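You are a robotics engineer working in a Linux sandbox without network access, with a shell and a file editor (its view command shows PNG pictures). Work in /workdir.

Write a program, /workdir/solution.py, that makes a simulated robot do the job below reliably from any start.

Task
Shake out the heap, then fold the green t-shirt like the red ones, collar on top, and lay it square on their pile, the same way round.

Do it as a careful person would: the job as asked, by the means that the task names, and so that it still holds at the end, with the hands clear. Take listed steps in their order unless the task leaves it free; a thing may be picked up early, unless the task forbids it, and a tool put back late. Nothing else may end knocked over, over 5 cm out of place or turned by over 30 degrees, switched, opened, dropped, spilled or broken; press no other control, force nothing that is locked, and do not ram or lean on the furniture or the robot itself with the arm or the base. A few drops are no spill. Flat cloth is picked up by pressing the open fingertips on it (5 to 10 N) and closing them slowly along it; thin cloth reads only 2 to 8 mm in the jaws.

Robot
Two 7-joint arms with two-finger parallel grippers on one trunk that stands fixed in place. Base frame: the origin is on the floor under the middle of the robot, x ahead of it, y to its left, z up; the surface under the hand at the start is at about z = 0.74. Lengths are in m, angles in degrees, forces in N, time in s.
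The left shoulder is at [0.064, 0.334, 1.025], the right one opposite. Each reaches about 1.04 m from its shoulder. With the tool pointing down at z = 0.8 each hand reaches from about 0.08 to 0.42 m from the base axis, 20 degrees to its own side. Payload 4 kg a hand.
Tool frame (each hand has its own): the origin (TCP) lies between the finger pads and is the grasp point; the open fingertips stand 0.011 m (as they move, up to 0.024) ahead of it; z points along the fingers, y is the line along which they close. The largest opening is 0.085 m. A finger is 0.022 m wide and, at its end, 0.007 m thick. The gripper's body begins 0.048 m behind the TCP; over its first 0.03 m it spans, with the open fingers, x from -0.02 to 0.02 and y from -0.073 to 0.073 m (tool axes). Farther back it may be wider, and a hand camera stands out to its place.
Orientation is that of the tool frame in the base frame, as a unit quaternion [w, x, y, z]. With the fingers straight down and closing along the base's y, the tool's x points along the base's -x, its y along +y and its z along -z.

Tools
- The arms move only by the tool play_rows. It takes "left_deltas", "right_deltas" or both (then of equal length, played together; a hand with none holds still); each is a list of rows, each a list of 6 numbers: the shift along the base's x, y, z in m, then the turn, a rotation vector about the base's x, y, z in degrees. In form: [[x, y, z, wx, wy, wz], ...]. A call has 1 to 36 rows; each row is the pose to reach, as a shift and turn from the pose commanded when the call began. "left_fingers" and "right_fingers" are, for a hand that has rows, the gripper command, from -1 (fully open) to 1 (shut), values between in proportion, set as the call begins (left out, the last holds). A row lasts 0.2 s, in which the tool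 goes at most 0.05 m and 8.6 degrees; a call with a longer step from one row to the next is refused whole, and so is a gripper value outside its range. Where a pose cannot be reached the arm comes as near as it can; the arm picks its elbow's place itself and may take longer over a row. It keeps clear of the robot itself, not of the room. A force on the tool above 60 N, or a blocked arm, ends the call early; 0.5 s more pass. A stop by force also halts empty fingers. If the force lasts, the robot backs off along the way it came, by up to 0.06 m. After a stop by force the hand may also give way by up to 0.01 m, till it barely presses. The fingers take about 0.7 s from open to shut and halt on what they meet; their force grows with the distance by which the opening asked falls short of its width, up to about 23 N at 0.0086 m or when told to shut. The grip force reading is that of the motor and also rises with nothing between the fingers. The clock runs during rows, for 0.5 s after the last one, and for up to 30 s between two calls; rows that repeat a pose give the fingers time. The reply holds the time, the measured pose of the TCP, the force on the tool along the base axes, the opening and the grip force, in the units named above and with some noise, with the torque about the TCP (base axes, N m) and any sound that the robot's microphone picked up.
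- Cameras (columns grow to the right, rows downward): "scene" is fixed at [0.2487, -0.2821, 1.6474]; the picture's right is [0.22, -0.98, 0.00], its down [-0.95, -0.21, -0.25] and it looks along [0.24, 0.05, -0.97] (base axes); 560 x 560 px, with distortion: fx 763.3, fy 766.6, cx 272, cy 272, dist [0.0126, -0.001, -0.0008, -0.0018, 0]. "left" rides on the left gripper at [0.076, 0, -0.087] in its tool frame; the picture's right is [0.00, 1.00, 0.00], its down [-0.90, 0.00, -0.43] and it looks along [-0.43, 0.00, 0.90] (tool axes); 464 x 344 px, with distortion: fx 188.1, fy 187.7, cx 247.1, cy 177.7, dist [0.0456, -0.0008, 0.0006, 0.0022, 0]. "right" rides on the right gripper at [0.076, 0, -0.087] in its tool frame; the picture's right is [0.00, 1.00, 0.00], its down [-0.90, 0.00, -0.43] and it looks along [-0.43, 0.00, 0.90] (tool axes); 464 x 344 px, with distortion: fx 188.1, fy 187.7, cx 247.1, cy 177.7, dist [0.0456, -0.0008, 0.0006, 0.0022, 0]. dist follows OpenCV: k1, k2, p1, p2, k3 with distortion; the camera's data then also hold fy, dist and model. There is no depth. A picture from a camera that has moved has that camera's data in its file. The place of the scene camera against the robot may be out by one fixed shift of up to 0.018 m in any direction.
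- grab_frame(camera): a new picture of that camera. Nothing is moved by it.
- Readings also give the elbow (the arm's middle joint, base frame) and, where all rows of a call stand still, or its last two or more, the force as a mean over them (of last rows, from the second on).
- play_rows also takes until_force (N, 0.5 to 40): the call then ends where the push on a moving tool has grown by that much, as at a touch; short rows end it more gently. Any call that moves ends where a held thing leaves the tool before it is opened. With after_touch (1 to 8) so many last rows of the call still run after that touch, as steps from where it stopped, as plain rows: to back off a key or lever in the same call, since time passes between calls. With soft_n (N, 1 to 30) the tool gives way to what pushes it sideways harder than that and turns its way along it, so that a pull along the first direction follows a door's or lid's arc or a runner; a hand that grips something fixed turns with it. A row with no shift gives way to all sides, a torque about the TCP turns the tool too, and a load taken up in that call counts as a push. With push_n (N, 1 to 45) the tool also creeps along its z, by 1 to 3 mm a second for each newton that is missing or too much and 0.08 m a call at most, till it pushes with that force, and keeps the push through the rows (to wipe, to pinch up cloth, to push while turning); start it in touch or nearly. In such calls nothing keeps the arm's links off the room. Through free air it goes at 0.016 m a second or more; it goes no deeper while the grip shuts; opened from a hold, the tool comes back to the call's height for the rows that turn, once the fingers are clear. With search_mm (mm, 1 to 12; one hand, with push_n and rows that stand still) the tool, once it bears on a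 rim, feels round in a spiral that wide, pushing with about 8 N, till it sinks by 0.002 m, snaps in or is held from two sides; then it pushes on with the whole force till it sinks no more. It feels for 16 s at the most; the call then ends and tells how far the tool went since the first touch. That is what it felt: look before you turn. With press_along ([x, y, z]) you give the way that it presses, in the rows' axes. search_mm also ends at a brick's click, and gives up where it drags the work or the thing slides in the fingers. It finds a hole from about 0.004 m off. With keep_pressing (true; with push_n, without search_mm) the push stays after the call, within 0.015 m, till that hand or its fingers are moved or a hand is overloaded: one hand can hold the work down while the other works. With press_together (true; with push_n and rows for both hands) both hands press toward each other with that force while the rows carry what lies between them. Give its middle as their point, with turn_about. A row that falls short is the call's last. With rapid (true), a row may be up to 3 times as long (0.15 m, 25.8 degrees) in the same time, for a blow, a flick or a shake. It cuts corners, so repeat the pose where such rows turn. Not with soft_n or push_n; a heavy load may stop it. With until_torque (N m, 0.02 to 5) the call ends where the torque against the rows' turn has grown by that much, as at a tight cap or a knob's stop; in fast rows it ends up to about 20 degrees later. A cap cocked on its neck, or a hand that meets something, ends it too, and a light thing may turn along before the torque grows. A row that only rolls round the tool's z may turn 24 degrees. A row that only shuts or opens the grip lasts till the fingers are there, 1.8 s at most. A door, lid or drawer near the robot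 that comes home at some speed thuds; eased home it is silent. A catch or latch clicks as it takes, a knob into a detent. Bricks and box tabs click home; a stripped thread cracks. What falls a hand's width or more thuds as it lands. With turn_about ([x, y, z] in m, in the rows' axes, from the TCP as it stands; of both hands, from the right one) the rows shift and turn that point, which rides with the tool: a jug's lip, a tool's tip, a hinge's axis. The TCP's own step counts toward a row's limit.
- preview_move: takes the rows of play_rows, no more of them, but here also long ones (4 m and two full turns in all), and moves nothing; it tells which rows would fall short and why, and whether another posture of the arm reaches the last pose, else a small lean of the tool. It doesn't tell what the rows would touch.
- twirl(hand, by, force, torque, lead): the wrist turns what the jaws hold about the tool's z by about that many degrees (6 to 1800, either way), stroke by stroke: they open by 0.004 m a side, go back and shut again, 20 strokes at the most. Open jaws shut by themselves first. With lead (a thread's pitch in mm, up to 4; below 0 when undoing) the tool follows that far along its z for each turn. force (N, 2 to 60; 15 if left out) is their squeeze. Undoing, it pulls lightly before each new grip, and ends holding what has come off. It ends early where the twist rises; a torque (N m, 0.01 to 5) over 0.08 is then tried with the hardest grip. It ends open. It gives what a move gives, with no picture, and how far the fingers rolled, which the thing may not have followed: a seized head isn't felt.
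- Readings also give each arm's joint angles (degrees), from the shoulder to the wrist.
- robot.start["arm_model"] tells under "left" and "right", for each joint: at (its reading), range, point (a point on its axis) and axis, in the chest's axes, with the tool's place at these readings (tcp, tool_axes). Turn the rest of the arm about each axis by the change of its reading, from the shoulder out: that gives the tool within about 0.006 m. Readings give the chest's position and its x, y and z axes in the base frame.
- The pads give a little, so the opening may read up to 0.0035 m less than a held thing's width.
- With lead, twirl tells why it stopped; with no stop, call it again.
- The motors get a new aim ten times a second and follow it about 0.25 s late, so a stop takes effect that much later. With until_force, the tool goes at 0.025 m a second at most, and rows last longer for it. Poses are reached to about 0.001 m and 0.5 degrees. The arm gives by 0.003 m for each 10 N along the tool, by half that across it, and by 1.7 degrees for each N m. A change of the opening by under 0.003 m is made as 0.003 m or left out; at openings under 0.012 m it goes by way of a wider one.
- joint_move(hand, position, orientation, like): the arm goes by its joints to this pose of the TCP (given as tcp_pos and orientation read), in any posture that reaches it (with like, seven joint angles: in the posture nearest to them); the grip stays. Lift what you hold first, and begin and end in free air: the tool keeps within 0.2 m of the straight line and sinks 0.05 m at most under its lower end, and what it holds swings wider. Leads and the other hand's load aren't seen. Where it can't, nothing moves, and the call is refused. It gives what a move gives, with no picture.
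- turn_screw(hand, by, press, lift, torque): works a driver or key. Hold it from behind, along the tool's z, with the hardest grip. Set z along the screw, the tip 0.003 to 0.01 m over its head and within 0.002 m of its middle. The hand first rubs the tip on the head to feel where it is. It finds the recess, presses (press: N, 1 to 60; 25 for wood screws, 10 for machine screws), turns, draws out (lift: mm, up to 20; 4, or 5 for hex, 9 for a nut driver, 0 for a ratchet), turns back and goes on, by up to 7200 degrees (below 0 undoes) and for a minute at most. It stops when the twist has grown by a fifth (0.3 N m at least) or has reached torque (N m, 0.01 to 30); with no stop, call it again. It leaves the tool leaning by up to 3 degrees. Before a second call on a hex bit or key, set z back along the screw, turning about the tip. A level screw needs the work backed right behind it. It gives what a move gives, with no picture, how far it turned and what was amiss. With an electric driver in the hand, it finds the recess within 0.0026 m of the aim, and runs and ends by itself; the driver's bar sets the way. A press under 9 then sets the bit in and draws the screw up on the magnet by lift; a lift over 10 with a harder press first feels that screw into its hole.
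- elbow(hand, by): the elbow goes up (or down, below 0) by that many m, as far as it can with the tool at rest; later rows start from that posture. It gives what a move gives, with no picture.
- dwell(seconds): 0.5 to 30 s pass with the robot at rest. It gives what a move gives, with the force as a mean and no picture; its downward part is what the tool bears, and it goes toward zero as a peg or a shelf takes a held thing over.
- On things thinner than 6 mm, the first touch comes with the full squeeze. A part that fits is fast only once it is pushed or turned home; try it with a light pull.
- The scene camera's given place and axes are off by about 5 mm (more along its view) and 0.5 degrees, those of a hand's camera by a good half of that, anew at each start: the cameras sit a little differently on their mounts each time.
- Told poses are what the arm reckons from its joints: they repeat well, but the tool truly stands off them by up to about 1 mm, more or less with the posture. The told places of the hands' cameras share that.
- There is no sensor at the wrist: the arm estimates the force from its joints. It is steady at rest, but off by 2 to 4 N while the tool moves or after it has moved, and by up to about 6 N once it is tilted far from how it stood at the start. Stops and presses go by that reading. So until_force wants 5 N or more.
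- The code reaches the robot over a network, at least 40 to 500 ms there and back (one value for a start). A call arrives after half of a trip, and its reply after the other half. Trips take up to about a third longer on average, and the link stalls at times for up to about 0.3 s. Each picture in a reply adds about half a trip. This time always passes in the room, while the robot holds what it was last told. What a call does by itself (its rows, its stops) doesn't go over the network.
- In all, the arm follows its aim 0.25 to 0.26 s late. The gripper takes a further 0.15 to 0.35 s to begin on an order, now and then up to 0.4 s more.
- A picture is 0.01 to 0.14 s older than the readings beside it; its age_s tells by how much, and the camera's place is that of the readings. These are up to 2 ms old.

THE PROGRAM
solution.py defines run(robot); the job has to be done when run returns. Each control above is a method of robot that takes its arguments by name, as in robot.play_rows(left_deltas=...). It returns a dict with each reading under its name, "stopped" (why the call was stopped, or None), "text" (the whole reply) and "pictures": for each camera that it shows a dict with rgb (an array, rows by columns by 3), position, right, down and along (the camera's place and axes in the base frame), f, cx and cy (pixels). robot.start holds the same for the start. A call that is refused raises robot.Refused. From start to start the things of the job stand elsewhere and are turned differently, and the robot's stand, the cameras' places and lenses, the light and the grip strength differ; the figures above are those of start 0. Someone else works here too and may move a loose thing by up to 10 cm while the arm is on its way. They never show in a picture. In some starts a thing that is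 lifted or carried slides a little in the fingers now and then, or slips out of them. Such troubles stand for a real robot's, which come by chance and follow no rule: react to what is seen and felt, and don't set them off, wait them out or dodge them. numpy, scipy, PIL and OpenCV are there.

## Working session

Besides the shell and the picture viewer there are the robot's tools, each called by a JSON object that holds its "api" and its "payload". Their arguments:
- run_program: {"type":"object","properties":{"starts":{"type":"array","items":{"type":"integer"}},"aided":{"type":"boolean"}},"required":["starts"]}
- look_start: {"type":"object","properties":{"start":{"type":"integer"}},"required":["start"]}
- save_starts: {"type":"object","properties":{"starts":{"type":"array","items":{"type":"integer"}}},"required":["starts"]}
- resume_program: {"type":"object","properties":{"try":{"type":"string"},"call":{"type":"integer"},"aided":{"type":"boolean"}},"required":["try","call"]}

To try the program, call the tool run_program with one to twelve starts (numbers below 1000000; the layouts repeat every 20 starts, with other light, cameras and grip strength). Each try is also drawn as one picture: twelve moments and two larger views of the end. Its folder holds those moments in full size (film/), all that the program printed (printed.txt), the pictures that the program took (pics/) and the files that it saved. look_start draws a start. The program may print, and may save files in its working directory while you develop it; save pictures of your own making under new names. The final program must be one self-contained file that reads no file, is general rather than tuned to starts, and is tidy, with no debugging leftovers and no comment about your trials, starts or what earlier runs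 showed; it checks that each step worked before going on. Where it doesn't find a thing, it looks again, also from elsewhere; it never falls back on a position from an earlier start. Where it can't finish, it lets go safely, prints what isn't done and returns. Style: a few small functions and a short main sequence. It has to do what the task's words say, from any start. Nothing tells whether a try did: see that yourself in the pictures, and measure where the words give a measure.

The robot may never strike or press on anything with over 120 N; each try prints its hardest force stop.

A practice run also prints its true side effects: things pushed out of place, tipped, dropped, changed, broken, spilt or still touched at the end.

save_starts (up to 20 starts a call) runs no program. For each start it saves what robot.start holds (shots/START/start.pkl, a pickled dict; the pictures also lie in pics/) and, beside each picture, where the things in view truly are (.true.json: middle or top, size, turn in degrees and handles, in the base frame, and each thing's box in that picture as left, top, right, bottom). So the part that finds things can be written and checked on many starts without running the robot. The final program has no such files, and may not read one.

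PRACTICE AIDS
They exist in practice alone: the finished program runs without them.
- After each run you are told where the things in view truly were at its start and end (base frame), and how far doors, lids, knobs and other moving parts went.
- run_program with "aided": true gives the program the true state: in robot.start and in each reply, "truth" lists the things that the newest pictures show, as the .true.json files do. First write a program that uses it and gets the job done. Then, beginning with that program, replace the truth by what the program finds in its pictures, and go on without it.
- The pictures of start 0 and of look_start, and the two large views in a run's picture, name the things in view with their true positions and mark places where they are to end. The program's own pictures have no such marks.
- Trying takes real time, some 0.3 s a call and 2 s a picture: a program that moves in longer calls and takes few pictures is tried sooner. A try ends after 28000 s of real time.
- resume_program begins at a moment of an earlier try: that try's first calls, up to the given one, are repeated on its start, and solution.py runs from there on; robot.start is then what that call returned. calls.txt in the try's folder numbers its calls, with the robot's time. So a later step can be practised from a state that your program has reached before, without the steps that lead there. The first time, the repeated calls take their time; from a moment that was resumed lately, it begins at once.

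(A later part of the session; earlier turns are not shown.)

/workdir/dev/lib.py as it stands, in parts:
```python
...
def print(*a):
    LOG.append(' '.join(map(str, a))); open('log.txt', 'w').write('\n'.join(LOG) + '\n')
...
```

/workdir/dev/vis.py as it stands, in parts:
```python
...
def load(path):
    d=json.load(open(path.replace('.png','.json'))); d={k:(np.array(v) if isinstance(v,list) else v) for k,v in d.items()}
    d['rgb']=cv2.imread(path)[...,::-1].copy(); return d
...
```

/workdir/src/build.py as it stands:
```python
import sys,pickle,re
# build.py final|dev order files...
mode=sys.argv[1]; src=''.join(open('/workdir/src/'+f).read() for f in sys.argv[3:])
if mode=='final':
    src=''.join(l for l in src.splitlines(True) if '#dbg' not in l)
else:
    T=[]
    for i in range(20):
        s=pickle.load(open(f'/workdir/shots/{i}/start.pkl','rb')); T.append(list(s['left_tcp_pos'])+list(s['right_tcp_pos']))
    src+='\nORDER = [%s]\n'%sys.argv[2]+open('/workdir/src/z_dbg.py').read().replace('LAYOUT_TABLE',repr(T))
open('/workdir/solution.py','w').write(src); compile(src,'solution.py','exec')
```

```bash
cd /workdir; cat src/c_act.py src/d_exp.py src/z_dbg.py; cat build.py; cat dev/fv.py dev/tv.py dev/mont.py
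```

```text
# ---------------------------------------------------------------- handling cloth

def pinch_pose(hand, xy, pleat, height=0.0):
    """The pose that pinches up a pleat along about that heading with both fingertips on the cloth."""
    out = bearing(hand, xy)
    if least_lean(hand, xy, height + 0.05, out) <= 2:
        return pose(hand, xy, height, out + 172 + wrap(pleat - out - 172, 180))
    way = min(np.arange(out - 40, out + 41, 5),
              key=lambda w: abs(wrap(w - pleat, 180)) + 1.5 * least_lean(hand, xy, height, w))
    return pose(hand, xy, height, way=way)


def raised(q, by):
    return q + [0, 0, by, 0, 0, 0]


def above(hand, q, by=0.1):
    return pose(hand, q[:2], q[2] + by, q[3], length(q[4:]), heading(q[4:]) if length(q[4:]) > 3 else None)


def pinch(arms, poses, gap=0.036):
    """Press the open fingertips on the cloth and close them along it."""
    poses = {h: raised(q, 0.007 + 0.011 * np.sin(np.radians(length(q[4:])))) for h, q in poses.items()}
    mark(*[q[:2] for q in poses.values()])  #dbg
    arms.move({h: [above(h, q, 0.09)] for h, q in poses.items()}, 2.2, gap)
    arms.move({h: [q] for h, q in poses.items()}, 0.8)
    press = dict(push_n=7, press_along=[0, 0, -1])
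    arms.fingers(poses, gap, 6, **press)
    say(arms, "pressed")  #dbg
    arms.fingers(poses, 0, **press)
    say(arms, "shut")  #dbg
    check_hold(arms, poses)


def check_hold(arms, hands):
    if any(arms.gap(h) < 0.001 for h in hands):
        raise Mishap("the cloth is not in the fingers")


def let_go(arms, hands, gap=0.04):
    arms.fingers(hands, gap)
    arms.move({h: [above(h, arms.pose(h), 0.08)] for h in hands})


def shake(arms, hands):
    rows = [[0, 0, -dip, 0, 0, 0] for dip in (0.06, 0.06, 0, 0) * 2]
    arms.play(**{h + "_deltas": rows for h in hands}, rapid=True)
    check_hold(arms, hands)


def held_line(arms):
    """The frame midway between the hands, with the left hand on its left, and their distance."""
    left, right = (arms.pose(h)[:2] for h in HANDS)
    return Frame((left + right) / 2, wrap(heading(right - left) + 90)), length(right - left)


def carry(arms, stops, span, speed=1.0):
    """Take the line held by both hands through stops given as (middle, heading, height)."""
    line, _ = held_line(arms)
    ways = {}
    for hand, side in zip(HANDS, (0.5, -0.5)):
        yaw = arms.pose(hand)[3] - line.head
        ways[hand] = [pose(hand, Frame(xy, head).place([0, side * span]), height, yaw + head)
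                      for xy, head, height in stops]
    arms.move(ways, speed)
    check_hold(arms, HANDS)


def hang(arms, xy, head, height, span):
    """Lift what both hands hold, bring it over a place and shake it out."""
    line, _ = held_line(arms)
    carry(arms, [(line.origin, line.head, 0.1),
                 ((line.origin + xy) / 2, (line.head + head) / 2, 0.8 * height), (xy, head, height)], span)
    shake(arms, HANDS)


# ---------------------------------------------------------------- opening the heap

LANE = Frame([0.5, -0.26], -99)
BOARD = Frame([0.33, -0.44], 10)
HEM_GRIP = HEM - 0.02


def in_reach(xy):
    return length(xy - SHOULDER["left"][:2]) < REACH


def shake_wide(arms, grips):
    """Shake the shirt out between two grips and trail it down; gives where they were put down."""
    pinch(arms, {h: pinch_pose(h, *grip, 0.003) for h, grip in grips.items()})
    span = min(held_line(arms)[1], 0.47)
    y = -0.275 - span / 2
    hang(arms, np.array([0.45, y]), -4, 0.43, span)
    carry(arms, [([x, y], -4, height) for x, height in np.linspace([0.3, 0.33], [0.64, 0.015], 3)], span)
    ends = [arms.pose(h)[:2] for h in HANDS]
    let_go(arms, HANDS)
    return ends


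def draw_out(arms, mask, corner):
    """Shake the shirt from one corner, trail it down, and go on with its loose end in the other hand."""
    pinch(arms, {"right": pinch_pose("right", *within(mask, corner, 0.016), 0.004)})
    for run in (0.6, 0.53):
        q = arms.pose("right")
        arms.move({"left": [rest("left")], "right": [above("right", q, 0.18)]})
        arms.move({"right": [pose("right", LANE.origin, 0.57, q[3])]})
        shake(arms, ["right"])
        arms.move({"right": [pose("right", LANE.place([s * run, 0]), height, q[3])
                             for s, height in ((0.05, 0.5), (0.52, 0.25), (1, 0.02))]})
        check_hold(arms, ["right"])
        arms.move({"left": [viewpoint("left", LANE.place([0.17, 0]), 0.33)]}, 2.2)
        rgb, _ = plan_view(arms, "left", 0.008)
        show(arms, rgb, "strip")  #dbg
        for mask in patches(is_green(rgb))[:1]:
            grip = within(mask, farthest(mask, LANE.head + 180), 0.018)
            note("strip", length(grip[0] - arms.pose("right")[:2]), length(grip[0] - SHOULDER["left"][:2]))  #dbg
            if in_reach(grip[0]):
                return shake_wide(arms, {"left": grip})
    raise Mishap("the shirt's loose end is out of reach")


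def wider_grips(mask, ends):
    """The corner that hung lowest between two grips, paired with the one farther from it; left hand first."""
    low = farthest(mask, heading(ends[0] - ends[1]) + 90)
    keep, other = sorted(ends, key=lambda p: -length(p - low))
    corners = [low, farthest(mask, heading(keep - low), keep, 0.06)]
    return [within(mask, p, 0.018) for p in (corners if keep is ends[1] else corners[::-1])]


def hem_grips(shirt, mask):
    """Spots inside the hem's corners, the left hand's first."""
    cloth = GRID[grow(mask, -6)]
    spots = [cloth[np.argmin(length(cloth - shirt.place(HEM_GRIP * [1, side])))] for side in (1, -1)]
    return sorted(spots, key=lambda p: p @ unit(-80))


def spread(arms, shirt, spots):
    """Hang the shirt from its hem and trail it down along the board, the hem toward the robot."""
    pinch(arms, {h: pinch_pose(h, p, shirt.head + 90, 0.002) for h, p in zip(HANDS, spots)})
    span = held_line(arms)[1]
    hang(arms, BOARD.place([0.2, 0]), BOARD.head, 0.48, span)
    carry(arms, [(BOARD.place([s, 0]), BOARD.head, height)
                 for s, height in np.linspace([0.47, 0.41], [0.025, 0.008], 4)], span)
    say(arms, "laid")  #dbg
    let_go(arms, HANDS)


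def lay_flat(arms):
    """Work the shirt open until it lies flat and face up on the board; gives its frame and patch."""
    ends, spreads = [], 0
    for _ in range(16):
        mask, rgb = survey(arms, BOARD.place([0.2, 0]))
        shirt = fit_shirt(mask)
        collar = shirt.flat_at(NECK, 0.09)
        hem = min(shirt.flat_at(HEM * [1, side], 0.14) for side in (1, -1)) * (shirt.match.mean() > 0.33)
        face_up = print_shows(shirt, mask, rgb)
        draw(shirt); note("fit m%.2f o%.2f a%.3f top %.2f hem %.2f up %d spreads %d" % (shirt.match.mean(), shirt.outside, mask.sum() * CELL ** 2, collar, hem, face_up, spreads), shirt.origin, round(shirt.head))  #dbg
        if spreads and collar > 0.7 and hem > 0.6 and (face_up or V["any"]):
            return shirt, mask
        if arms.state["time"] > V["limit"]: raise SystemError("out of time")  #dbg
        try:
            if spreads and not face_up and not V["any"]:
                ends, spreads = draw_out(arms, mask, farthest(mask, BOARD.head + 60)), 0
            elif (hem > 0.45 or spreads) and spreads < 3 and in_reach(hem_grips(shirt, mask)[0]):
                spread(arms, shirt, hem_grips(shirt, mask))
                ends, spreads = [], spreads + 1
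            elif ends and in_reach(wider_grips(mask, ends)[0][0]):
                ends = shake_wide(arms, dict(zip(HANDS, wider_grips(mask, ends))))
            else:
                ends, spreads = draw_out(arms, mask, sharpest_corner(mask, rgb)), 0
        except Mishap as mishap:
            note("MISHAP", mishap); say(arms, "mishap")  #dbg
            let_go(arms, HANDS)
            ends, spreads = [], 0
    raise Mishap("the shirt would not lie flat")


# ---------------------------------------------------------------- folding

WIDTH, LENGTH, SPACING = 0.186, 0.226, 0.12


def stroke(arms, inward, flap, end):
    """Lift what is held until the flap beyond it hangs, and lay it back so that the flap goes under."""
    height, ways = flap + 0.02, {}
    for hand, (xy, extra, tilt) in end.items():
        q = arms.pose(hand)
        lean = (tilt, heading(q[4:])) if length(q[4:]) > 3 else ()
        ways[hand] = [pose(hand, xy + inward * s, z, q[3], *lean)
                      for s, z in ((0.35 * height, 0.5 * height), (1.1 * height, height), (0, 0.008 + extra))]
    arms.move({h: w[:2] for h, w in ways.items()}); say(arms, "up"); arms.picture(list(end)[0])
    arms.move({h: w[2:] for h, w in ways.items()}, 0.7); say(arms, "down"); arms.picture(list(end)[0])
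    let_go(arms, list(end), 0.03)


def pair(frame, d, height):
    """Both hands side by side across a folded strip, leaning so as to keep clear of each other."""
    left, right = frame.place([d, SPACING / 2]), frame.place([d, -SPACING / 2])
    poses = {"left": pose("left", left, height, frame.head + 90, 12, frame.head - 90),
             "right": pose("right", right, height, frame.head + 90)}
    if length(poses["left"][4:]) < 24:
        poses["right"][4:] += (24 - length(poses["left"][4:])) * unit(frame.head + 90)
    return poses


def carry_pair(arms, stops, speed=1.0):
    poses = [pair(*stop) for stop in stops]
    arms.move({h: [q[h] for q in poses] for h in HANDS}, speed)
    check_hold(arms, HANDS)


def run(robot):
    try: job(robot)
    except Mishap as e: note("MISHAP end", e)


def track(shirt, mask):
    p, n = outline(mask)
    return Shirt(shirt.origin, shirt.head, cKDTree(np.c_[p, 0.02 * n]), GRID[mask][::20])


def profile(shirt, mask):
    q = shirt.local(GRID[mask])
    note("edge", *[np.array([1000 * (side * q[abs(q[:, 0] - d) < 0.01, 1]).max(initial=0) for d in np.arange(0.05, 0.41, 0.05)]).round().astype(int) for side in (1, -1)])


def crease(pile, side, a, height):
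    """Both hands in a row along one side of the pile, leaning apart; the arm from across takes the near end."""
    near, far = HANDS[::-side]
    spots = pile.place([(-0.085, side * a), (0.055, side * a)])
    tilt = np.clip(170 * (pile.origin[0] - 0.36), 0, 24)
    yaw = bearing(near, pile.place([-0.085, side * 0.08]))
    yaw += (pile.head - yaw) % 360 if 20 < (pile.head - bearing(near, pile.place([-0.085, side * 0.08]))) % 360 < 325 else (pile.head + 180 - yaw) % 360
    if abs(wrap(yaw - pile.head)) > 90: tilt = 24
    poses = {near: pose(near, spots[0], height, yaw, tilt, pile.head), far: pose(far, spots[1], height, pile.head + 180)}
    poses[far][4:] -= (24 - tilt) * unit(pile.head)
    return poses


def turn_under(arms, pile, side, start, end, rise):
    pinch(arms, crease(pile, side, start, PILE_HEIGHT + 0.006), 0.034)
    stops = [crease(pile, side, a, PILE_HEIGHT + z) for a, z in
             ((start - 0.25 * rise, 0.55 * rise), (start - rise, rise), (end, 0.016))]
    arms.move({h: [q[h] for q in stops[:2]] for h in HANDS}); say(arms, "up"); arms.picture("scene"); arms.picture("left")
    arms.move({h: [stops[2][h]] for h in HANDS}, 0.7); say(arms, "down"); arms.picture("scene")
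    check_hold(arms, HANDS)
    let_go(arms, HANDS, 0.03)


def result(arms, pile):
    arms.park({"left": viewpoint("left", pile.origin, 0.42, 170), "right": rest("right")})
    rgb = plan_view(arms, "left", 0.048)[0]
    show(arms, rgb, "end"); mark(*pile.place(np.array([(1, 1), (1, -1), (-1, 1), (-1, -1)]) * [0.1145, 0.0945])); arms.picture("scene"); say(arms, "end")
    for m in patches(is_green(rgb))[:1]:
        q = pile.local(GRID[m]); note("result", (1000 * np.r_[q.min(0) + [0.1145, 0.0945], q.max(0) - [0.1145, 0.0945]]).round())


def job(robot):
    arms = Arms(robot); setup(robot)
    V.update(mode=LAYOUT_K % 3, alt=LAYOUT_K // 3, limit=125, any=1)
    note(V)
    pile = find_pile(arms); say(arms, "pile")
    try: shirt, mask = lay_flat(arms)
    except SystemError: return
    L = LENGTH - 0.018
    if V["mode"] < 2:
        half = (0.10, 0.13)[V["mode"]]; shift = (0.012, 0.012, 0, 0.012)[V["alt"]]; rise = (0.12, 0.09, 0.11, 0.105)[V["alt"]]
        pinch(arms, {h: pinch_pose(h, shirt.place([LENGTH - 0.004, -k * half]), shirt.head + 90, 0.002) for h, k in zip(HANDS, (1, -1))})
        line, span = held_line(arms)
        at = lambda s: pile.place([s, shift])
        carry(arms, [(line.origin, line.head, 0.12), (line.origin, line.head, L + 0.1), (at(0.125), pile.head, L + 0.1)], span)
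        say(arms, "hung"); arms.picture("left"); truth(1)
        carry(arms, [(at(0.125), pile.head, PILE_HEIGHT + L + 0.01), (at(-0.0985), pile.head, PILE_HEIGHT + 0.012)], span, 0.7)
        let_go(arms, HANDS, 0.035)
        result(arms, pile)
        turn_under(arms, pile, -1, 0.074, 0.074 + 2 * shift + (0.008 if not shift else 0), rise); result(arms, pile)
        turn_under(arms, pile, 1, 0.074, 0.085, rise); result(arms, pile)
        return
    where = BOARD.place([0.2, 0])
    def look():
        m, _ = survey(arms, where); draw(shirt); profile(shirt, m); return m
    for side in (1, -1):
        inward = unit(shirt.head - 90 * side)
        W = 0.085
        flap = (shirt.local(GRID[mask]) * [1, side])[:, 1].max() - W
        at = lambda d, a: shirt.place([d, side * a])
        a, d, way = (0.065, 0.065, 0.075, 0.06)[V["alt"]], 0.402, wrap(shirt.head + 90)
        left = pose("left", at(d, a), 0.002, lean=least_lean("left", at(d, a), 0.05, way), way=way)
        pinch(arms, {"left": left, "right": pinch_pose("right", at(0.06, W), shirt.head)}, {"left": (0.022, 0.03, 0.022, 0.024)[V["alt"]], "right": 0.034})
        stroke(arms, inward, flap, {"left": (at(d + 0.003, a + 0.005), 0.007, 0), "right": (at(0.06, W - 0.005), 0, 0)})
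        mask = look()
    strip = Frame(shirt.origin, shirt.head - 180)
    q = strip.local(GRID[mask]); top = np.percentile(q[:, 0], 99.8); q = q[abs(q[:, 0] - top + 0.14) < 0.1]
    strip = Frame(strip.place([top, (q[:, 1].min() + q[:, 1].max()) / 2]), strip.head); note("strip", strip.origin, strip.head, np.ptp(q[:, 1]), top)
    d = -LENGTH
    pinch(arms, pair(strip, d, 0.004), 0.036)
    carry_pair(arms, [(strip, d, 0.12), (strip, d, L + 0.09)])
    say(arms, "hung"); arms.picture("left"); truth(1)
    goal, top = pile, PILE_HEIGHT
    carry_pair(arms, [(goal, 0.125, L + 0.09)])
    carry_pair(arms, [(goal, 0.125, top + L + 0.015), (goal, 0.07, top + L - 0.02), (goal, -0.1145 + 0.016, top + 0.016)], 0.7)
    let_go(arms, HANDS, 0.035)
    result(arms, pile)

import time as _time
_LOG, _D, V = [], {"k": 0, "t0": _time.time()}, {}
np.set_printoptions(precision=3, suppress=True)
_LAYOUTS = LAYOUT_TABLE
def note(*a):
    _LOG.append(" ".join(map(str, a))); open("log.txt", "w").write("\n".join(_LOG) + "\n")
def setup(robot):
    global LAYOUT, LAYOUT_K
    p = np.r_[robot.start["left_tcp_pos"], robot.start["right_tcp_pos"]]
    LAYOUT = int(np.argmin(length(np.array(_LAYOUTS) - p))); LAYOUT_K = ORDER.index(LAYOUT) if LAYOUT in ORDER else LAYOUT
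    note("layout", LAYOUT, LAYOUT_K)
def _picture(self, hand):
    r = self.robot.grab_frame(camera=hand); _D["truth"] = r.get("truth") or _D.get("truth")
    return r["pictures"][hand]
Arms.picture = _picture
def truth(log=0):
    for t in _D.get("truth") or []:
        if t["name"].startswith("green"):
            if log: note("   truth", t["own_corners"], t["neck"], t["lies_open"], t["top_z"], t["corners"])
            return t
def _pix(p): return int(round((0.4 - p[1]) / CELL)), int(round((1.1 - p[0]) / CELL))
def show(arms, rgb, tag):
    _D["k"] += 1; _D["im"] = im = rgb[..., ::-1].copy(); _D["name"] = "v%02d_%s.png" % (_D["k"], tag)
    cv2.imwrite("raw%02d_%s.png" % (_D["k"], tag), im)
    note("view", _D["name"], "t=%.1f" % arms.state["time"])
    g = truth(1)
    if g:
        for q, col in zip(g["own_corners"] + [g["neck"]], [(255, 0, 0)] * 2 + [(0, 255, 255)] * 2 + [(255, 0, 255)]): cv2.circle(im, _pix(q), 3, col, 1)
    cv2.imwrite(_D["name"], im)
def mark(*pts):
    if "im" not in _D: return
    for p in pts: cv2.drawMarker(_D["im"], _pix(p), (0, 0, 255), cv2.MARKER_CROSS, 7)
    cv2.imwrite(_D["name"], _D["im"])
def draw(shirt):
    for q, w in zip(shirt.place(PATTERN), shirt.match): _D["im"][_pix(q)[1] % 500, _pix(q)[0] % 800] = (255, 255, 255) if w > 0.5 else (0, 0, 255)
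    cv2.imwrite(_D["name"], _D["im"])
def say(arms, tag):
    l = arms.state
    note(tag, "t=%.1f real=%.0f" % (l["time"], _time.time() - _D["t0"]), *["| %s %s gap %.4f F %s" % (h[0], np.r_[arms.pose(h)[:3].round(3), arms.pose(h)[3:].round(0)].tolist(), l[h + "_finger_gap"], l[h + "_force"]) for h in HANDS], *([np.round(l[h + "_joint angles"]).astype(int).tolist() for h in HANDS] if V.get("joints") else []))
import cv2,glob,numpy as np,sys
# fv.py run starts scale : last flat, the views before each 'edge' line, and the end
run=sys.argv[1]; sc=float(sys.argv[3]); rows=[]
for n in sys.argv[2].split(','):
    d='runs/%s_start%s'%(run,n); L=[l for l in open(d+'/log.txt') if not l.startswith('  ')]
    P=list(zip(L,L[1:])); fs=[a.split()[1] for a,b in P if a.startswith('view') and b.startswith('fit')][-1:]+[a.split()[1] for a,b in P if a.startswith('view') and b.startswith('edge')]
    ims=[cv2.imread(d+'/'+f)[160:425,300:520] for f in fs]
    for f in sorted(glob.glob(d+'/v*_end.png')):
        im=cv2.imread(f); r,g=im[...,2].astype(int),im[...,1].astype(int); ys,xs=np.nonzero((g>1.15*r+5)); cy,cx=(int(np.median(ys)),int(np.median(xs))) if len(ys) else (300,200)
        ims.append(im[cy-132:cy+133,cx-110:cx+110]); fs.append('end')
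    ims=[cv2.resize(m,None,fx=sc,fy=sc,interpolation=cv2.INTER_AREA if sc<1 else cv2.INTER_CUBIC) for m in ims]
    for m,f in zip(ims,fs): cv2.putText(m,n+' '+f[:3],(3,14),0,0.5,(255,0,0),1)
    rows.append(ims)
import os
cols=int(os.environ.get('COLS',0))
if cols: a=sum(rows,[]); rows=[a[i:i+cols] for i in range(0,len(a),cols)]
k=max(map(len,rows)); cv2.imwrite('/tmp/a.png',np.vstack([np.hstack(r+[np.zeros_like(r[0])]*(k-len(r))) for r in rows]))
import sys,cv2,numpy as np,glob,os,re
# tv.py scale run starts(comma) [filters]; keeps the last of consecutive survey pictures
sc=float(sys.argv[1]); rows=[]; E=lambda k,v:int(os.environ.get(k,v))
for n in sys.argv[3].split(','):
    d='/workdir/runs/%s_start%s'%(sys.argv[2],n); fs=sorted(glob.glob(d+'/v[0-9]*.png'))
    L=[l for l in open(d+'/log.txt') if not l.startswith('   truth') and not l.startswith('  move')]
    drop={a.split()[1] for a,b in zip(L,L[1:]) if a.startswith('view') and b.startswith('view') and a.split()[1][4:]==b.split()[1][4:]}
    fs=[f for f in fs if os.path.basename(f) not in drop and (len(sys.argv)<5 or any(k in os.path.basename(f) for k in sys.argv[4:]))]
    fs=fs[E('FROM',0):E('TO',99)]; ims=[]
    for f in fs:
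        m=cv2.imread(f)[E('R0',120):E('R1',430),E('C0',285):E('C1',605)]; m=cv2.resize(m,None,fx=sc,fy=sc,interpolation=cv2.INTER_AREA if sc<1 else cv2.INTER_CUBIC)
        cv2.putText(m,n+' '+os.path.basename(f)[:-4],(3,14),0,0.45,(255,0,0),1); ims.append(m)
    if ims: rows.append(ims)
cols=E('COLS',0)
if cols:
    a=sum(rows,[]); rows=[a[i:i+cols] for i in range(0,len(a),cols)]
n=max(map(len,rows)); cv2.imwrite('/tmp/a.png',np.vstack([np.hstack(r+[np.zeros_like(r[0])]*(n-len(r))) for r in rows]))
import sys,cv2,numpy as np,glob,os
def mont(files,out,cols=4,w=464):
    ims=[]
    for f in files:
        m=cv2.imread(f); s=min(w/m.shape[1],(w*344/464)/m.shape[0]) if not os.environ.get('SQ') else min(w/m.shape[1],w/m.shape[0])
        m=cv2.resize(m,None,fx=s,fy=s,interpolation=cv2.INTER_AREA if s<1 else cv2.INTER_CUBIC)
        c=np.zeros((int(w*344/464)+1 if not os.environ.get('SQ') else w+1,w+1,3),np.uint8); c[:m.shape[0],:m.shape[1]]=m
        p=f.split('/'); run=[x for x in p if 'start' in x]
        cv2.putText(c,(run[0] if run else '')+' '+p[-1][:-4],(3,14),0,0.45,(255,0,0),1); ims.append(c)
    while len(ims)%cols: ims.append(np.zeros_like(ims[0]))
    cv2.imwrite(out,np.vstack([np.hstack(ims[i:i+cols]) for i in range(0,len(ims),cols)]))
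if __name__=='__main__':
    mont([f for f in sys.argv[3:] if '/000_' not in f],'/tmp/a.png',int(sys.argv[1]),int(sys.argv[2]))cat: build.py: No such file or directory
```

```bash
cd /workdir; ls . src dev; cat src/build.py; python dev/fv.py 018 0,1,3,5 1.3; ls runs/018_start0 runs/018_start0/pics | head -80
```

```text
.:
dev
pics
runs
shots
solution.py
src
start0

dev:
e1.py
e2.py
e3.py
e4.py
fake.py
fake2.py
feat.py
fit.py
fv.py
kin.py
lib.py
mid.py
mont.py
t2.py
tfit.py
tpile.py
tv.py
vis.py

src:
a_base.py
b_see.py
build.py
c_act.py
d_exp.py
old_c_act_013.py
old_d_exp_013.py
old_d_exp_016.py
p_ph2.py
p_phantom.py
p_prev.py
z_dbg.py
import sys,pickle,re
# build.py final|dev order files...
mode=sys.argv[1]; src=''.join(open('/workdir/src/'+f).read() for f in sys.argv[3:])
if mode=='final':
    src=''.join(l for l in src.splitlines(True) if '#dbg' not in l)
else:
    T=[]
    for i in range(20):
        s=pickle.load(open(f'/workdir/shots/{i}/start.pkl','rb')); T.append(list(s['left_tcp_pos'])+list(s['right_tcp_pos']))
    src+='\nORDER = [%s]\n'%sys.argv[2]+open('/workdir/src/z_dbg.py').read().replace('LAYOUT_TABLE',repr(T))
open('/workdir/solution.py','w').write(src); compile(src,'solution.py','exec')
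runs/018_start0:
calls.txt
film
film.png
log.txt
pics
printed.txt
raw01_pile.png
raw02_survey.png
raw03_strip.png
raw04_survey.png
raw05_survey.png
raw06_survey.png
raw07_end.png
raw08_end.png
raw09_end.png
solution.py
v01_pile.png
v02_survey.png
v03_strip.png
v04_survey.png
v05_survey.png
v06_survey.png
v07_end.png
v08_end.png
v09_end.png

runs/018_start0/pics:
000_left.json
000_left.png
000_right.json
000_right.png
000_scene.json
000_scene.png
002_left.json
002_left.png
005_right.json
005_right.png
019_left.json
019_left.png
035_right.json
035_right.png
049_right.json
049_right.png
064_right.json
064_right.png
072_left.json
072_left.png
080_left.json
080_left.png
081_scene.json
081_scene.png
088_scene.json
088_scene.png
089_left.json
089_left.png
091_scene.json
091_scene.png
095_left.json
095_left.png
096_scene.json
096_scene.png
103_scene.json
103_scene.png
104_left.json
104_left.png
106_scene.json
106_scene.png
110_left.json
110_left.png
111_scene.json
111_scene.png
```

View /tmp/a.png

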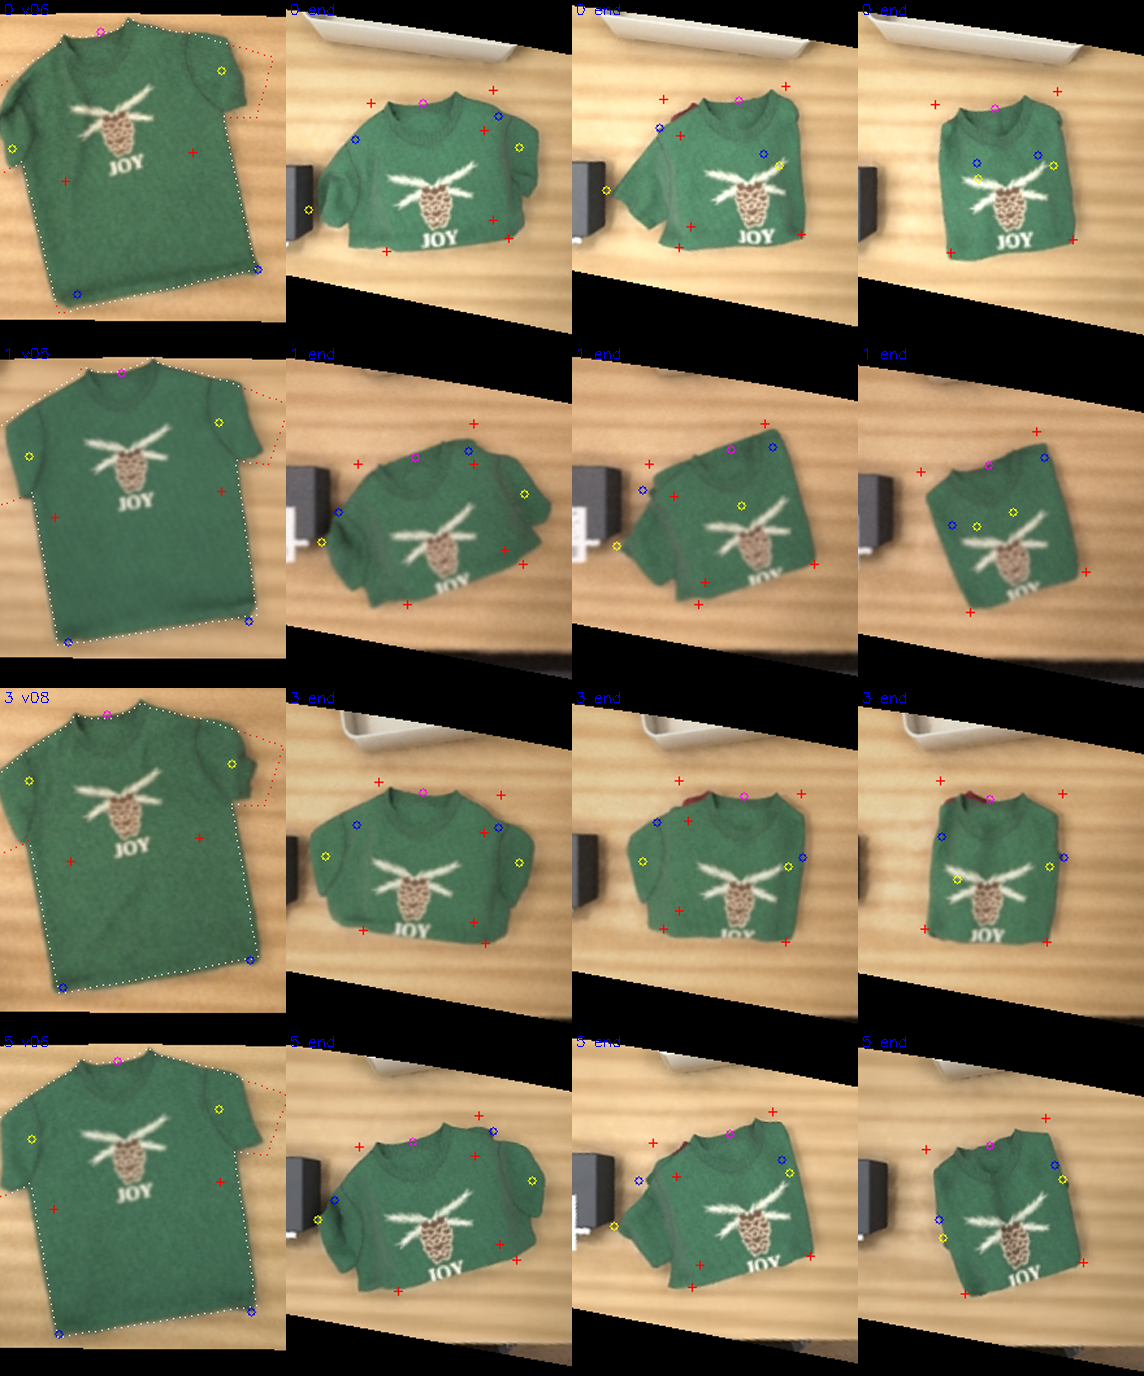

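```bash
cd /workdir; python dev/fv.py 018 7,9,13 1.3; cp /tmp/a.png /tmp/b.png; python -c "
import cv2; m=cv2.imread('runs/018_start0/film.png'); print(m.shape)"; ls runs/018_start0/film; cat runs/018_start0/printed.txt | tail -5; tail -30 runs/018_start0/log.txt
```

```text
(1000, 1280, 3)
00_0s.png
01_18s.png
02_30s.png
03_50s.png
04_71s.png
05_91s.png
06_103s.png
07_126s.png
08_145s.png
09_162s.png
10_175s.png
11_184s.png
shut t=91.0 real=667 | l [0.371, -0.353, 0.004, 89.0, 0.0, -15.0] gap 0.0050 F [1.9, 0.0, 6.4] | r [0.348, -0.615, 0.002, 86.0, 0.0, -0.0] gap 0.0040 F [1.5, 1.9, 8.6]
laid t=102.0 real=755 | l [0.333, -0.306, 0.008, 104.0, 2.0, -4.0] gap 0.0043 F [0.5, 1.6, -0.3] | r [0.378, -0.566, 0.009, 101.0, -0.0, -0.0] gap 0.0036 F [1.3, -0.2, 1.5]
view v06_survey.png t=107.9
   truth [[0.328, -0.317, 0.741], [0.367, -0.595, 0.746], [0.673, -0.541, 0.741], [0.553, -0.218, 0.744]] [0.732, -0.354, 0.742] 0.88 0.77 [[0.319, -0.291, 0.747], [0.367, -0.595, 0.746], [0.723, -0.549, 0.757], [0.642, -0.215, 0.75]]
fit m0.69 o0.00 a0.128 top 0.92 hem 0.86 up 1 spreads 1 [ 0.741 -0.349] 193
pressed t=115.1 real=787 | l [0.502, -0.301, 0.004, 104.0, 5.0, -18.0] gap 0.0370 F [-1.4, 2.2, 6.2] | r [0.546, -0.495, 0.001, 103.0, 0.0, -0.0] gap 0.0360 F [-0.8, 2.1, 7.9]
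shut t=117.7 real=808 | l [0.503, -0.302, 0.005, 105.0, 5.0, -18.0] gap 0.0036 F [1.0, 2.3, 7.5] | r [0.546, -0.495, 0.003, 102.0, 0.0, 0.0] gap 0.0036 F [-3.3, -0.1, 6.2]
hung t=122.1 real=849 | l [0.611, 0.116, 0.301, 98.0, 2.0, -0.0] gap 0.0033 F [1.9, 0.6, -1.7] | r [0.633, -0.082, 0.303, 96.0, 7.0, 3.0] gap 0.0036 F [0.0, 0.1, -0.3]
   truth [[0.564, 0.144, 0.849], [0.605, -0.107, 0.848], [0.622, -0.137, 0.894], [0.595, 0.221, 0.934]] [0.627, 0.016, 0.832] 0.15 1.056 [[0.584, 0.223, 0.934], [0.607, -0.134, 0.918], [0.67, -0.165, 0.895], [0.633, 0.19, 0.929]]
  reset right [-73.2  28.  -66.2  83.7  25.4  84.4 -22.5] [-54.5, 18.6, -32.0, 83.8, 9.5, 80.5, -7.6]
view v07_end.png t=135.9
   truth [[0.548, 0.12, 0.744], [0.585, -0.099, 0.764], [0.537, -0.133, 0.741], [0.44, 0.192, 0.741]] [0.605, 0.016, 0.783] 0.48 0.799 [[0.375, 0.138, 0.754], [0.411, -0.153, 0.748], [0.567, -0.173, 0.756], [0.531, 0.156, 0.755]]
end t=135.9 real=924 | l [0.453, 0.018, 0.42, 170.0, 5.0, -4.0] gap 0.0353 F [0.8, 1.5, -0.1] | r [0.421, -0.55, 0.3, 150.0, 0.0, 0.0] gap 0.0356 F [-0.7, 0.5, -1.6]
result [ -3. -60.   0.  98.]
pressed t=144.9 real=971 | l [0.423, -0.093, 0.048, 6.0, 24.0, 2.0] gap 0.0340 F [0.3, -1.5, 7.2] | r [0.563, -0.077, 0.045, 186.0, 0.0, -0.0] gap 0.0327 F [-1.3, 0.8, 7.1]
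shut t=150.5 real=1054 | l [0.423, -0.094, 0.049, 6.0, 24.0, 2.0] gap 0.0026 F [-0.3, -1.0, 7.8] | r [0.563, -0.077, 0.047, 186.0, -0.0, 0.0] gap 0.0043 F [0.7, 0.6, 6.8]
up t=152.3 real=1073 | l [0.41, 0.029, 0.156, 6.0, 23.0, 2.0] gap 0.0026 F [0.1, -0.4, -0.7] | r [0.549, 0.041, 0.156, 186.0, -0.0, -0.0] gap 0.0040 F [-0.5, 0.7, 0.5]
down t=154.7 real=1099 | l [0.426, -0.116, 0.055, 6.0, 24.0, 3.0] gap 0.0026 F [-0.3, 0.6, -1.4] | r [0.565, -0.103, 0.056, 186.0, -0.0, 0.0] gap 0.0040 F [-0.4, 0.4, 0.4]
view v08_end.png t=161.7
   truth [[0.561, 0.102, 0.751], [0.52, -0.058, 0.783], [0.503, -0.081, 0.783], [0.463, 0.185, 0.741]] [0.603, -0.019, 0.783] 0.39 0.822 [[0.395, 0.127, 0.744], [0.395, -0.118, 0.795], [0.605, -0.099, 0.791], [0.561, 0.111, 0.757]]
end t=161.7 real=1128 | l [0.453, 0.018, 0.42, 170.0, 5.0, -4.0] gap 0.0297 F [-0.4, 1.6, -0.4] | r [0.42, -0.551, 0.3, 150.0, -0.0, -0.0] gap 0.0300 F [0.6, 2.0, -0.5]
result [-10. -12.  -5.  91.]
pressed t=170.0 real=1161 | l [0.547, 0.069, 0.044, 186.0, 0.0, -0.0] gap 0.0340 F [1.0, 2.9, 5.5] | r [0.407, 0.056, 0.049, 366.0, 24.0, 2.0] gap 0.0343 F [0.6, 0.1, 6.6]
shut t=172.7 real=1203 | l [0.548, 0.069, 0.045, 186.0, -0.0, 0.0] gap 0.0036 F [0.4, 1.8, 6.9] | r [0.407, 0.058, 0.05, 366.0, 24.0, 3.0] gap 0.0040 F [-0.7, 1.6, 7.0]
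up t=175.0 real=1230 | l [0.559, -0.049, 0.155, 186.0, -1.0, -0.0] gap 0.0036 F [1.1, -0.6, -1.3] | r [0.42, -0.066, 0.155, 366.0, 23.0, 2.0] gap 0.0036 F [0.9, 0.3, -0.5]
down t=177.3 real=1252 | l [0.545, 0.079, 0.057, 186.0, -0.0, -0.0] gap 0.0036 F [0.0, -0.3, 1.9] | r [0.407, 0.065, 0.056, 366.0, 24.0, 2.0] gap 0.0036 F [1.3, 0.1, 0.1]
view v09_end.png t=184.0
   truth [[0.514, 0.033, 0.783], [0.526, -0.062, 0.783], [0.51, -0.086, 0.782], [0.49, 0.03, 0.782]] [0.599, 0.004, 0.783] 0.29 0.825 [[0.368, 0.07, 0.79], [0.399, -0.113, 0.8], [0.598, -0.09, 0.79], [0.576, 0.08, 0.801]]
end t=184.0 real=1286 | l [0.453, 0.016, 0.421, 170.0, 5.0, -4.0] gap 0.0304 F [1.1, -0.1, 0.7] | r [0.42, -0.55, 0.3, 150.0, -0.0, 0.0] gap 0.0297 F [-0.4, 3.7, -0.5]
result [-15.  -4.  -4.   4.]
```

View /tmp/b.png

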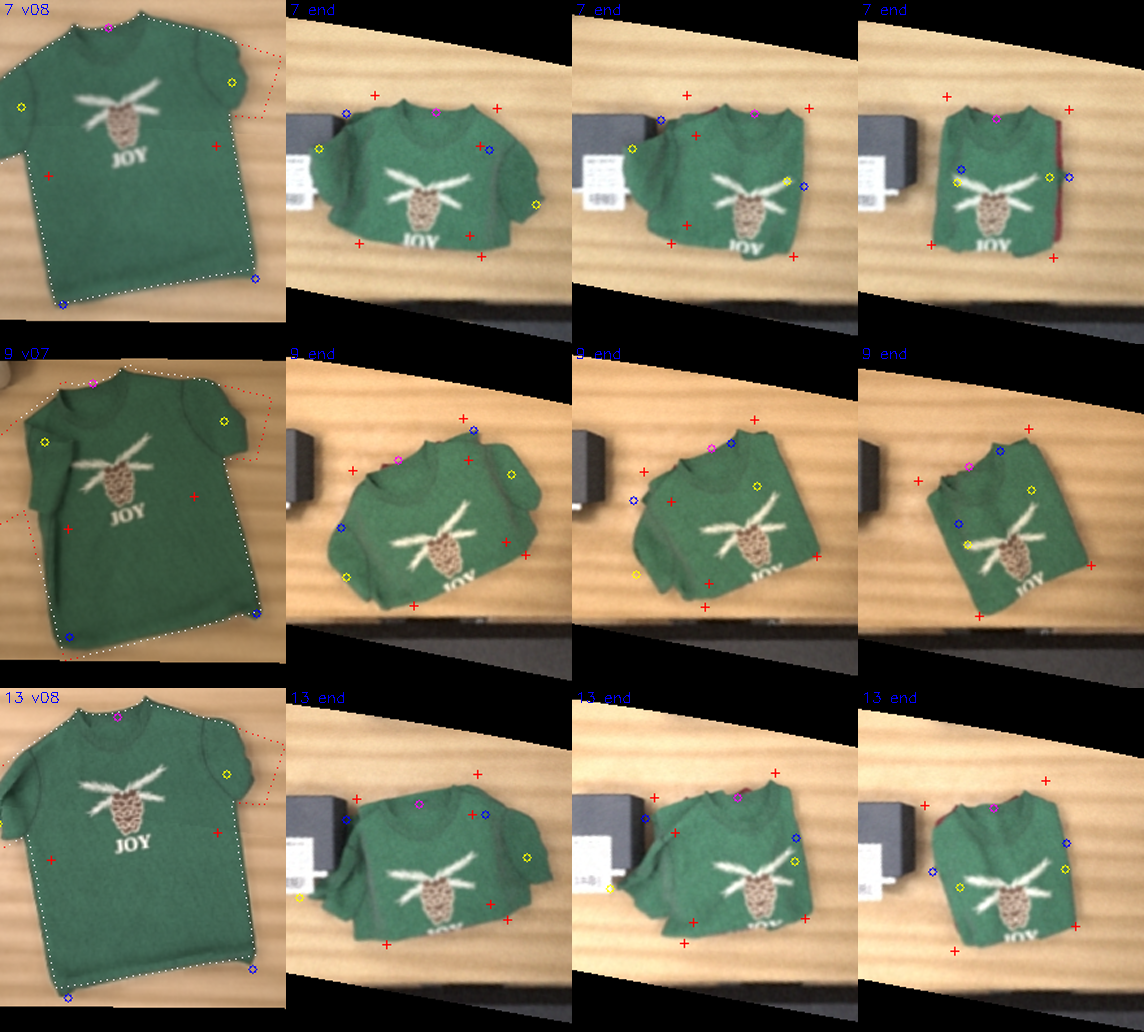

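View /workdir/runs/018_start0/film.png

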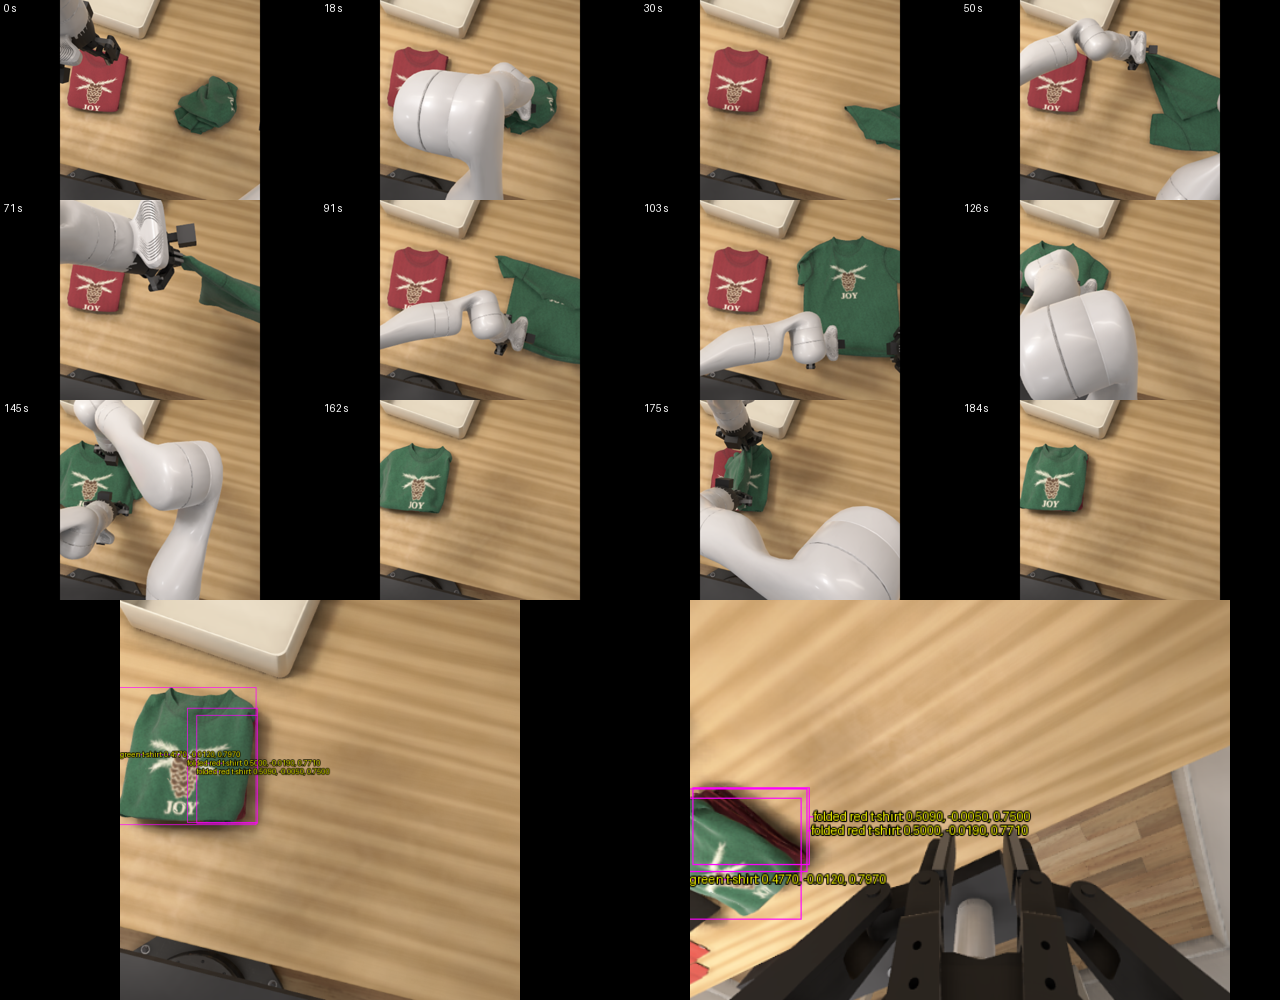

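```bash
cd /workdir; cat > dev/ev.py <<'EOF'
import sys,re,ast,json,numpy as np,glob
# ev.py run starts : true corners of the green shirt in the frame of the pile as it stood at the start
np.set_printoptions(precision=0,suppress=True,linewidth=200)
for n in sys.argv[2].split(','):
    d='runs/%s_start%s'%(sys.argv[1],n); T=json.load(open(glob.glob('shots/%d/pics/000_scene.true.json'%(int(n)%20))[0]))
    T=T if isinstance(T,list) else T.get('things',T)
    print(n,[(t['name'],t.get('middle'),t.get('turn')) for t in T if 'red' in t['name']])
EOF
python dev/ev.py 018 0; ls shots/0 shots/0/pics; python -c "
import json; print(json.dumps(json.load(open('/workdir/shots/0/pics/000_scene.true.json')))[:2500])"; cat runs/018_start0/printed.txt | head; tail -5 runs/018_start0/calls.txt
```

```text
0 [('folded red t-shirt', None, None), ('folded red t-shirt', None, None)]
shots/0:
pics
start.pkl

shots/0/pics:
000_left.json
000_left.png
000_left.true.json
000_right.json
000_right.png
000_right.true.json
000_scene.json
000_scene.png
000_scene.true.json
{"time_s": 0.0, "things": [{"name": "green t-shirt", "centre": [0.492, -0.402, 0.77], "corners": [[0.396, -0.385, 0.743], [0.505, -0.491, 0.749], [0.6, -0.404, 0.751], [0.451, -0.289, 0.748]], "top_z": 0.838, "own_corners": [[0.562, -0.394, 0.742], [0.507, -0.401, 0.741], [0.455, -0.301, 0.741], [0.551, -0.478, 0.741]], "lies_open": 0.2, "neck": [0.405, -0.376, 0.744], "box": [319, 212, 498, 377]}, {"name": "folded red t-shirt", "centre": [0.497, -0.013, 0.771], "size": [0.189, 0.229, 0.021], "yaw": -83.0, "tilt": 0, "foot_top_z": [0.761, 0.782], "box": [21, 137, 192, 314]}, {"name": "folded red t-shirt", "centre": [0.509, -0.004, 0.75], "size": [0.189, 0.229, 0.021], "yaw": -86.0, "tilt": 0, "foot_top_z": [0.738, 0.762], "box": [20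, 164, 192, 290]}]}
85 178.9 s play_rows
86 180.7 s play_rows
87 184.0 s play_rows
88 184.1 s grab_frame
89 184.4 s grab_frame
```

```bash
cd /workdir; cat > dev/sc.py <<'EOF'
import cv2,glob,numpy as np,sys,os
# sc.py scale cols files... : crops round the green shirt
sc=float(sys.argv[1]); cols=int(sys.argv[2]); R=int(os.environ.get('R',110)); ims=[]
for f in sys.argv[3:]:
    im=cv2.imread(f); r,g=im[...,2].astype(int),im[...,1].astype(int); ys,xs=np.nonzero((g>1.15*r+5)); cy,cx=(int(np.median(ys)),int(np.median(xs))) if len(ys) else (200,200)
    im=cv2.copyMakeBorder(im,R,R,R,R,0); m=cv2.resize(im[cy:cy+2*R,cx:cx+2*R],None,fx=sc,fy=sc,interpolation=cv2.INTER_CUBIC)
    p=f.split('/'); cv2.putText(m,p[1][4:]+' '+p[-1][:-4],(3,14),0,0.45,(255,0,0),1); ims.append(m)
while len(ims)%cols: ims.append(np.zeros_like(ims[0]))
cv2.imwrite('/tmp/a.png',np.vstack([np.hstack(ims[i:i+cols]) for i in range(0,len(ims),cols)]))
EOF
python dev/sc.py 1.6 4 $(for n in 0 1 3 5 7 9 13; do ls runs/018_start$n/pics/*_scene.png | tail -1; done)
```

```text
(no output)
```

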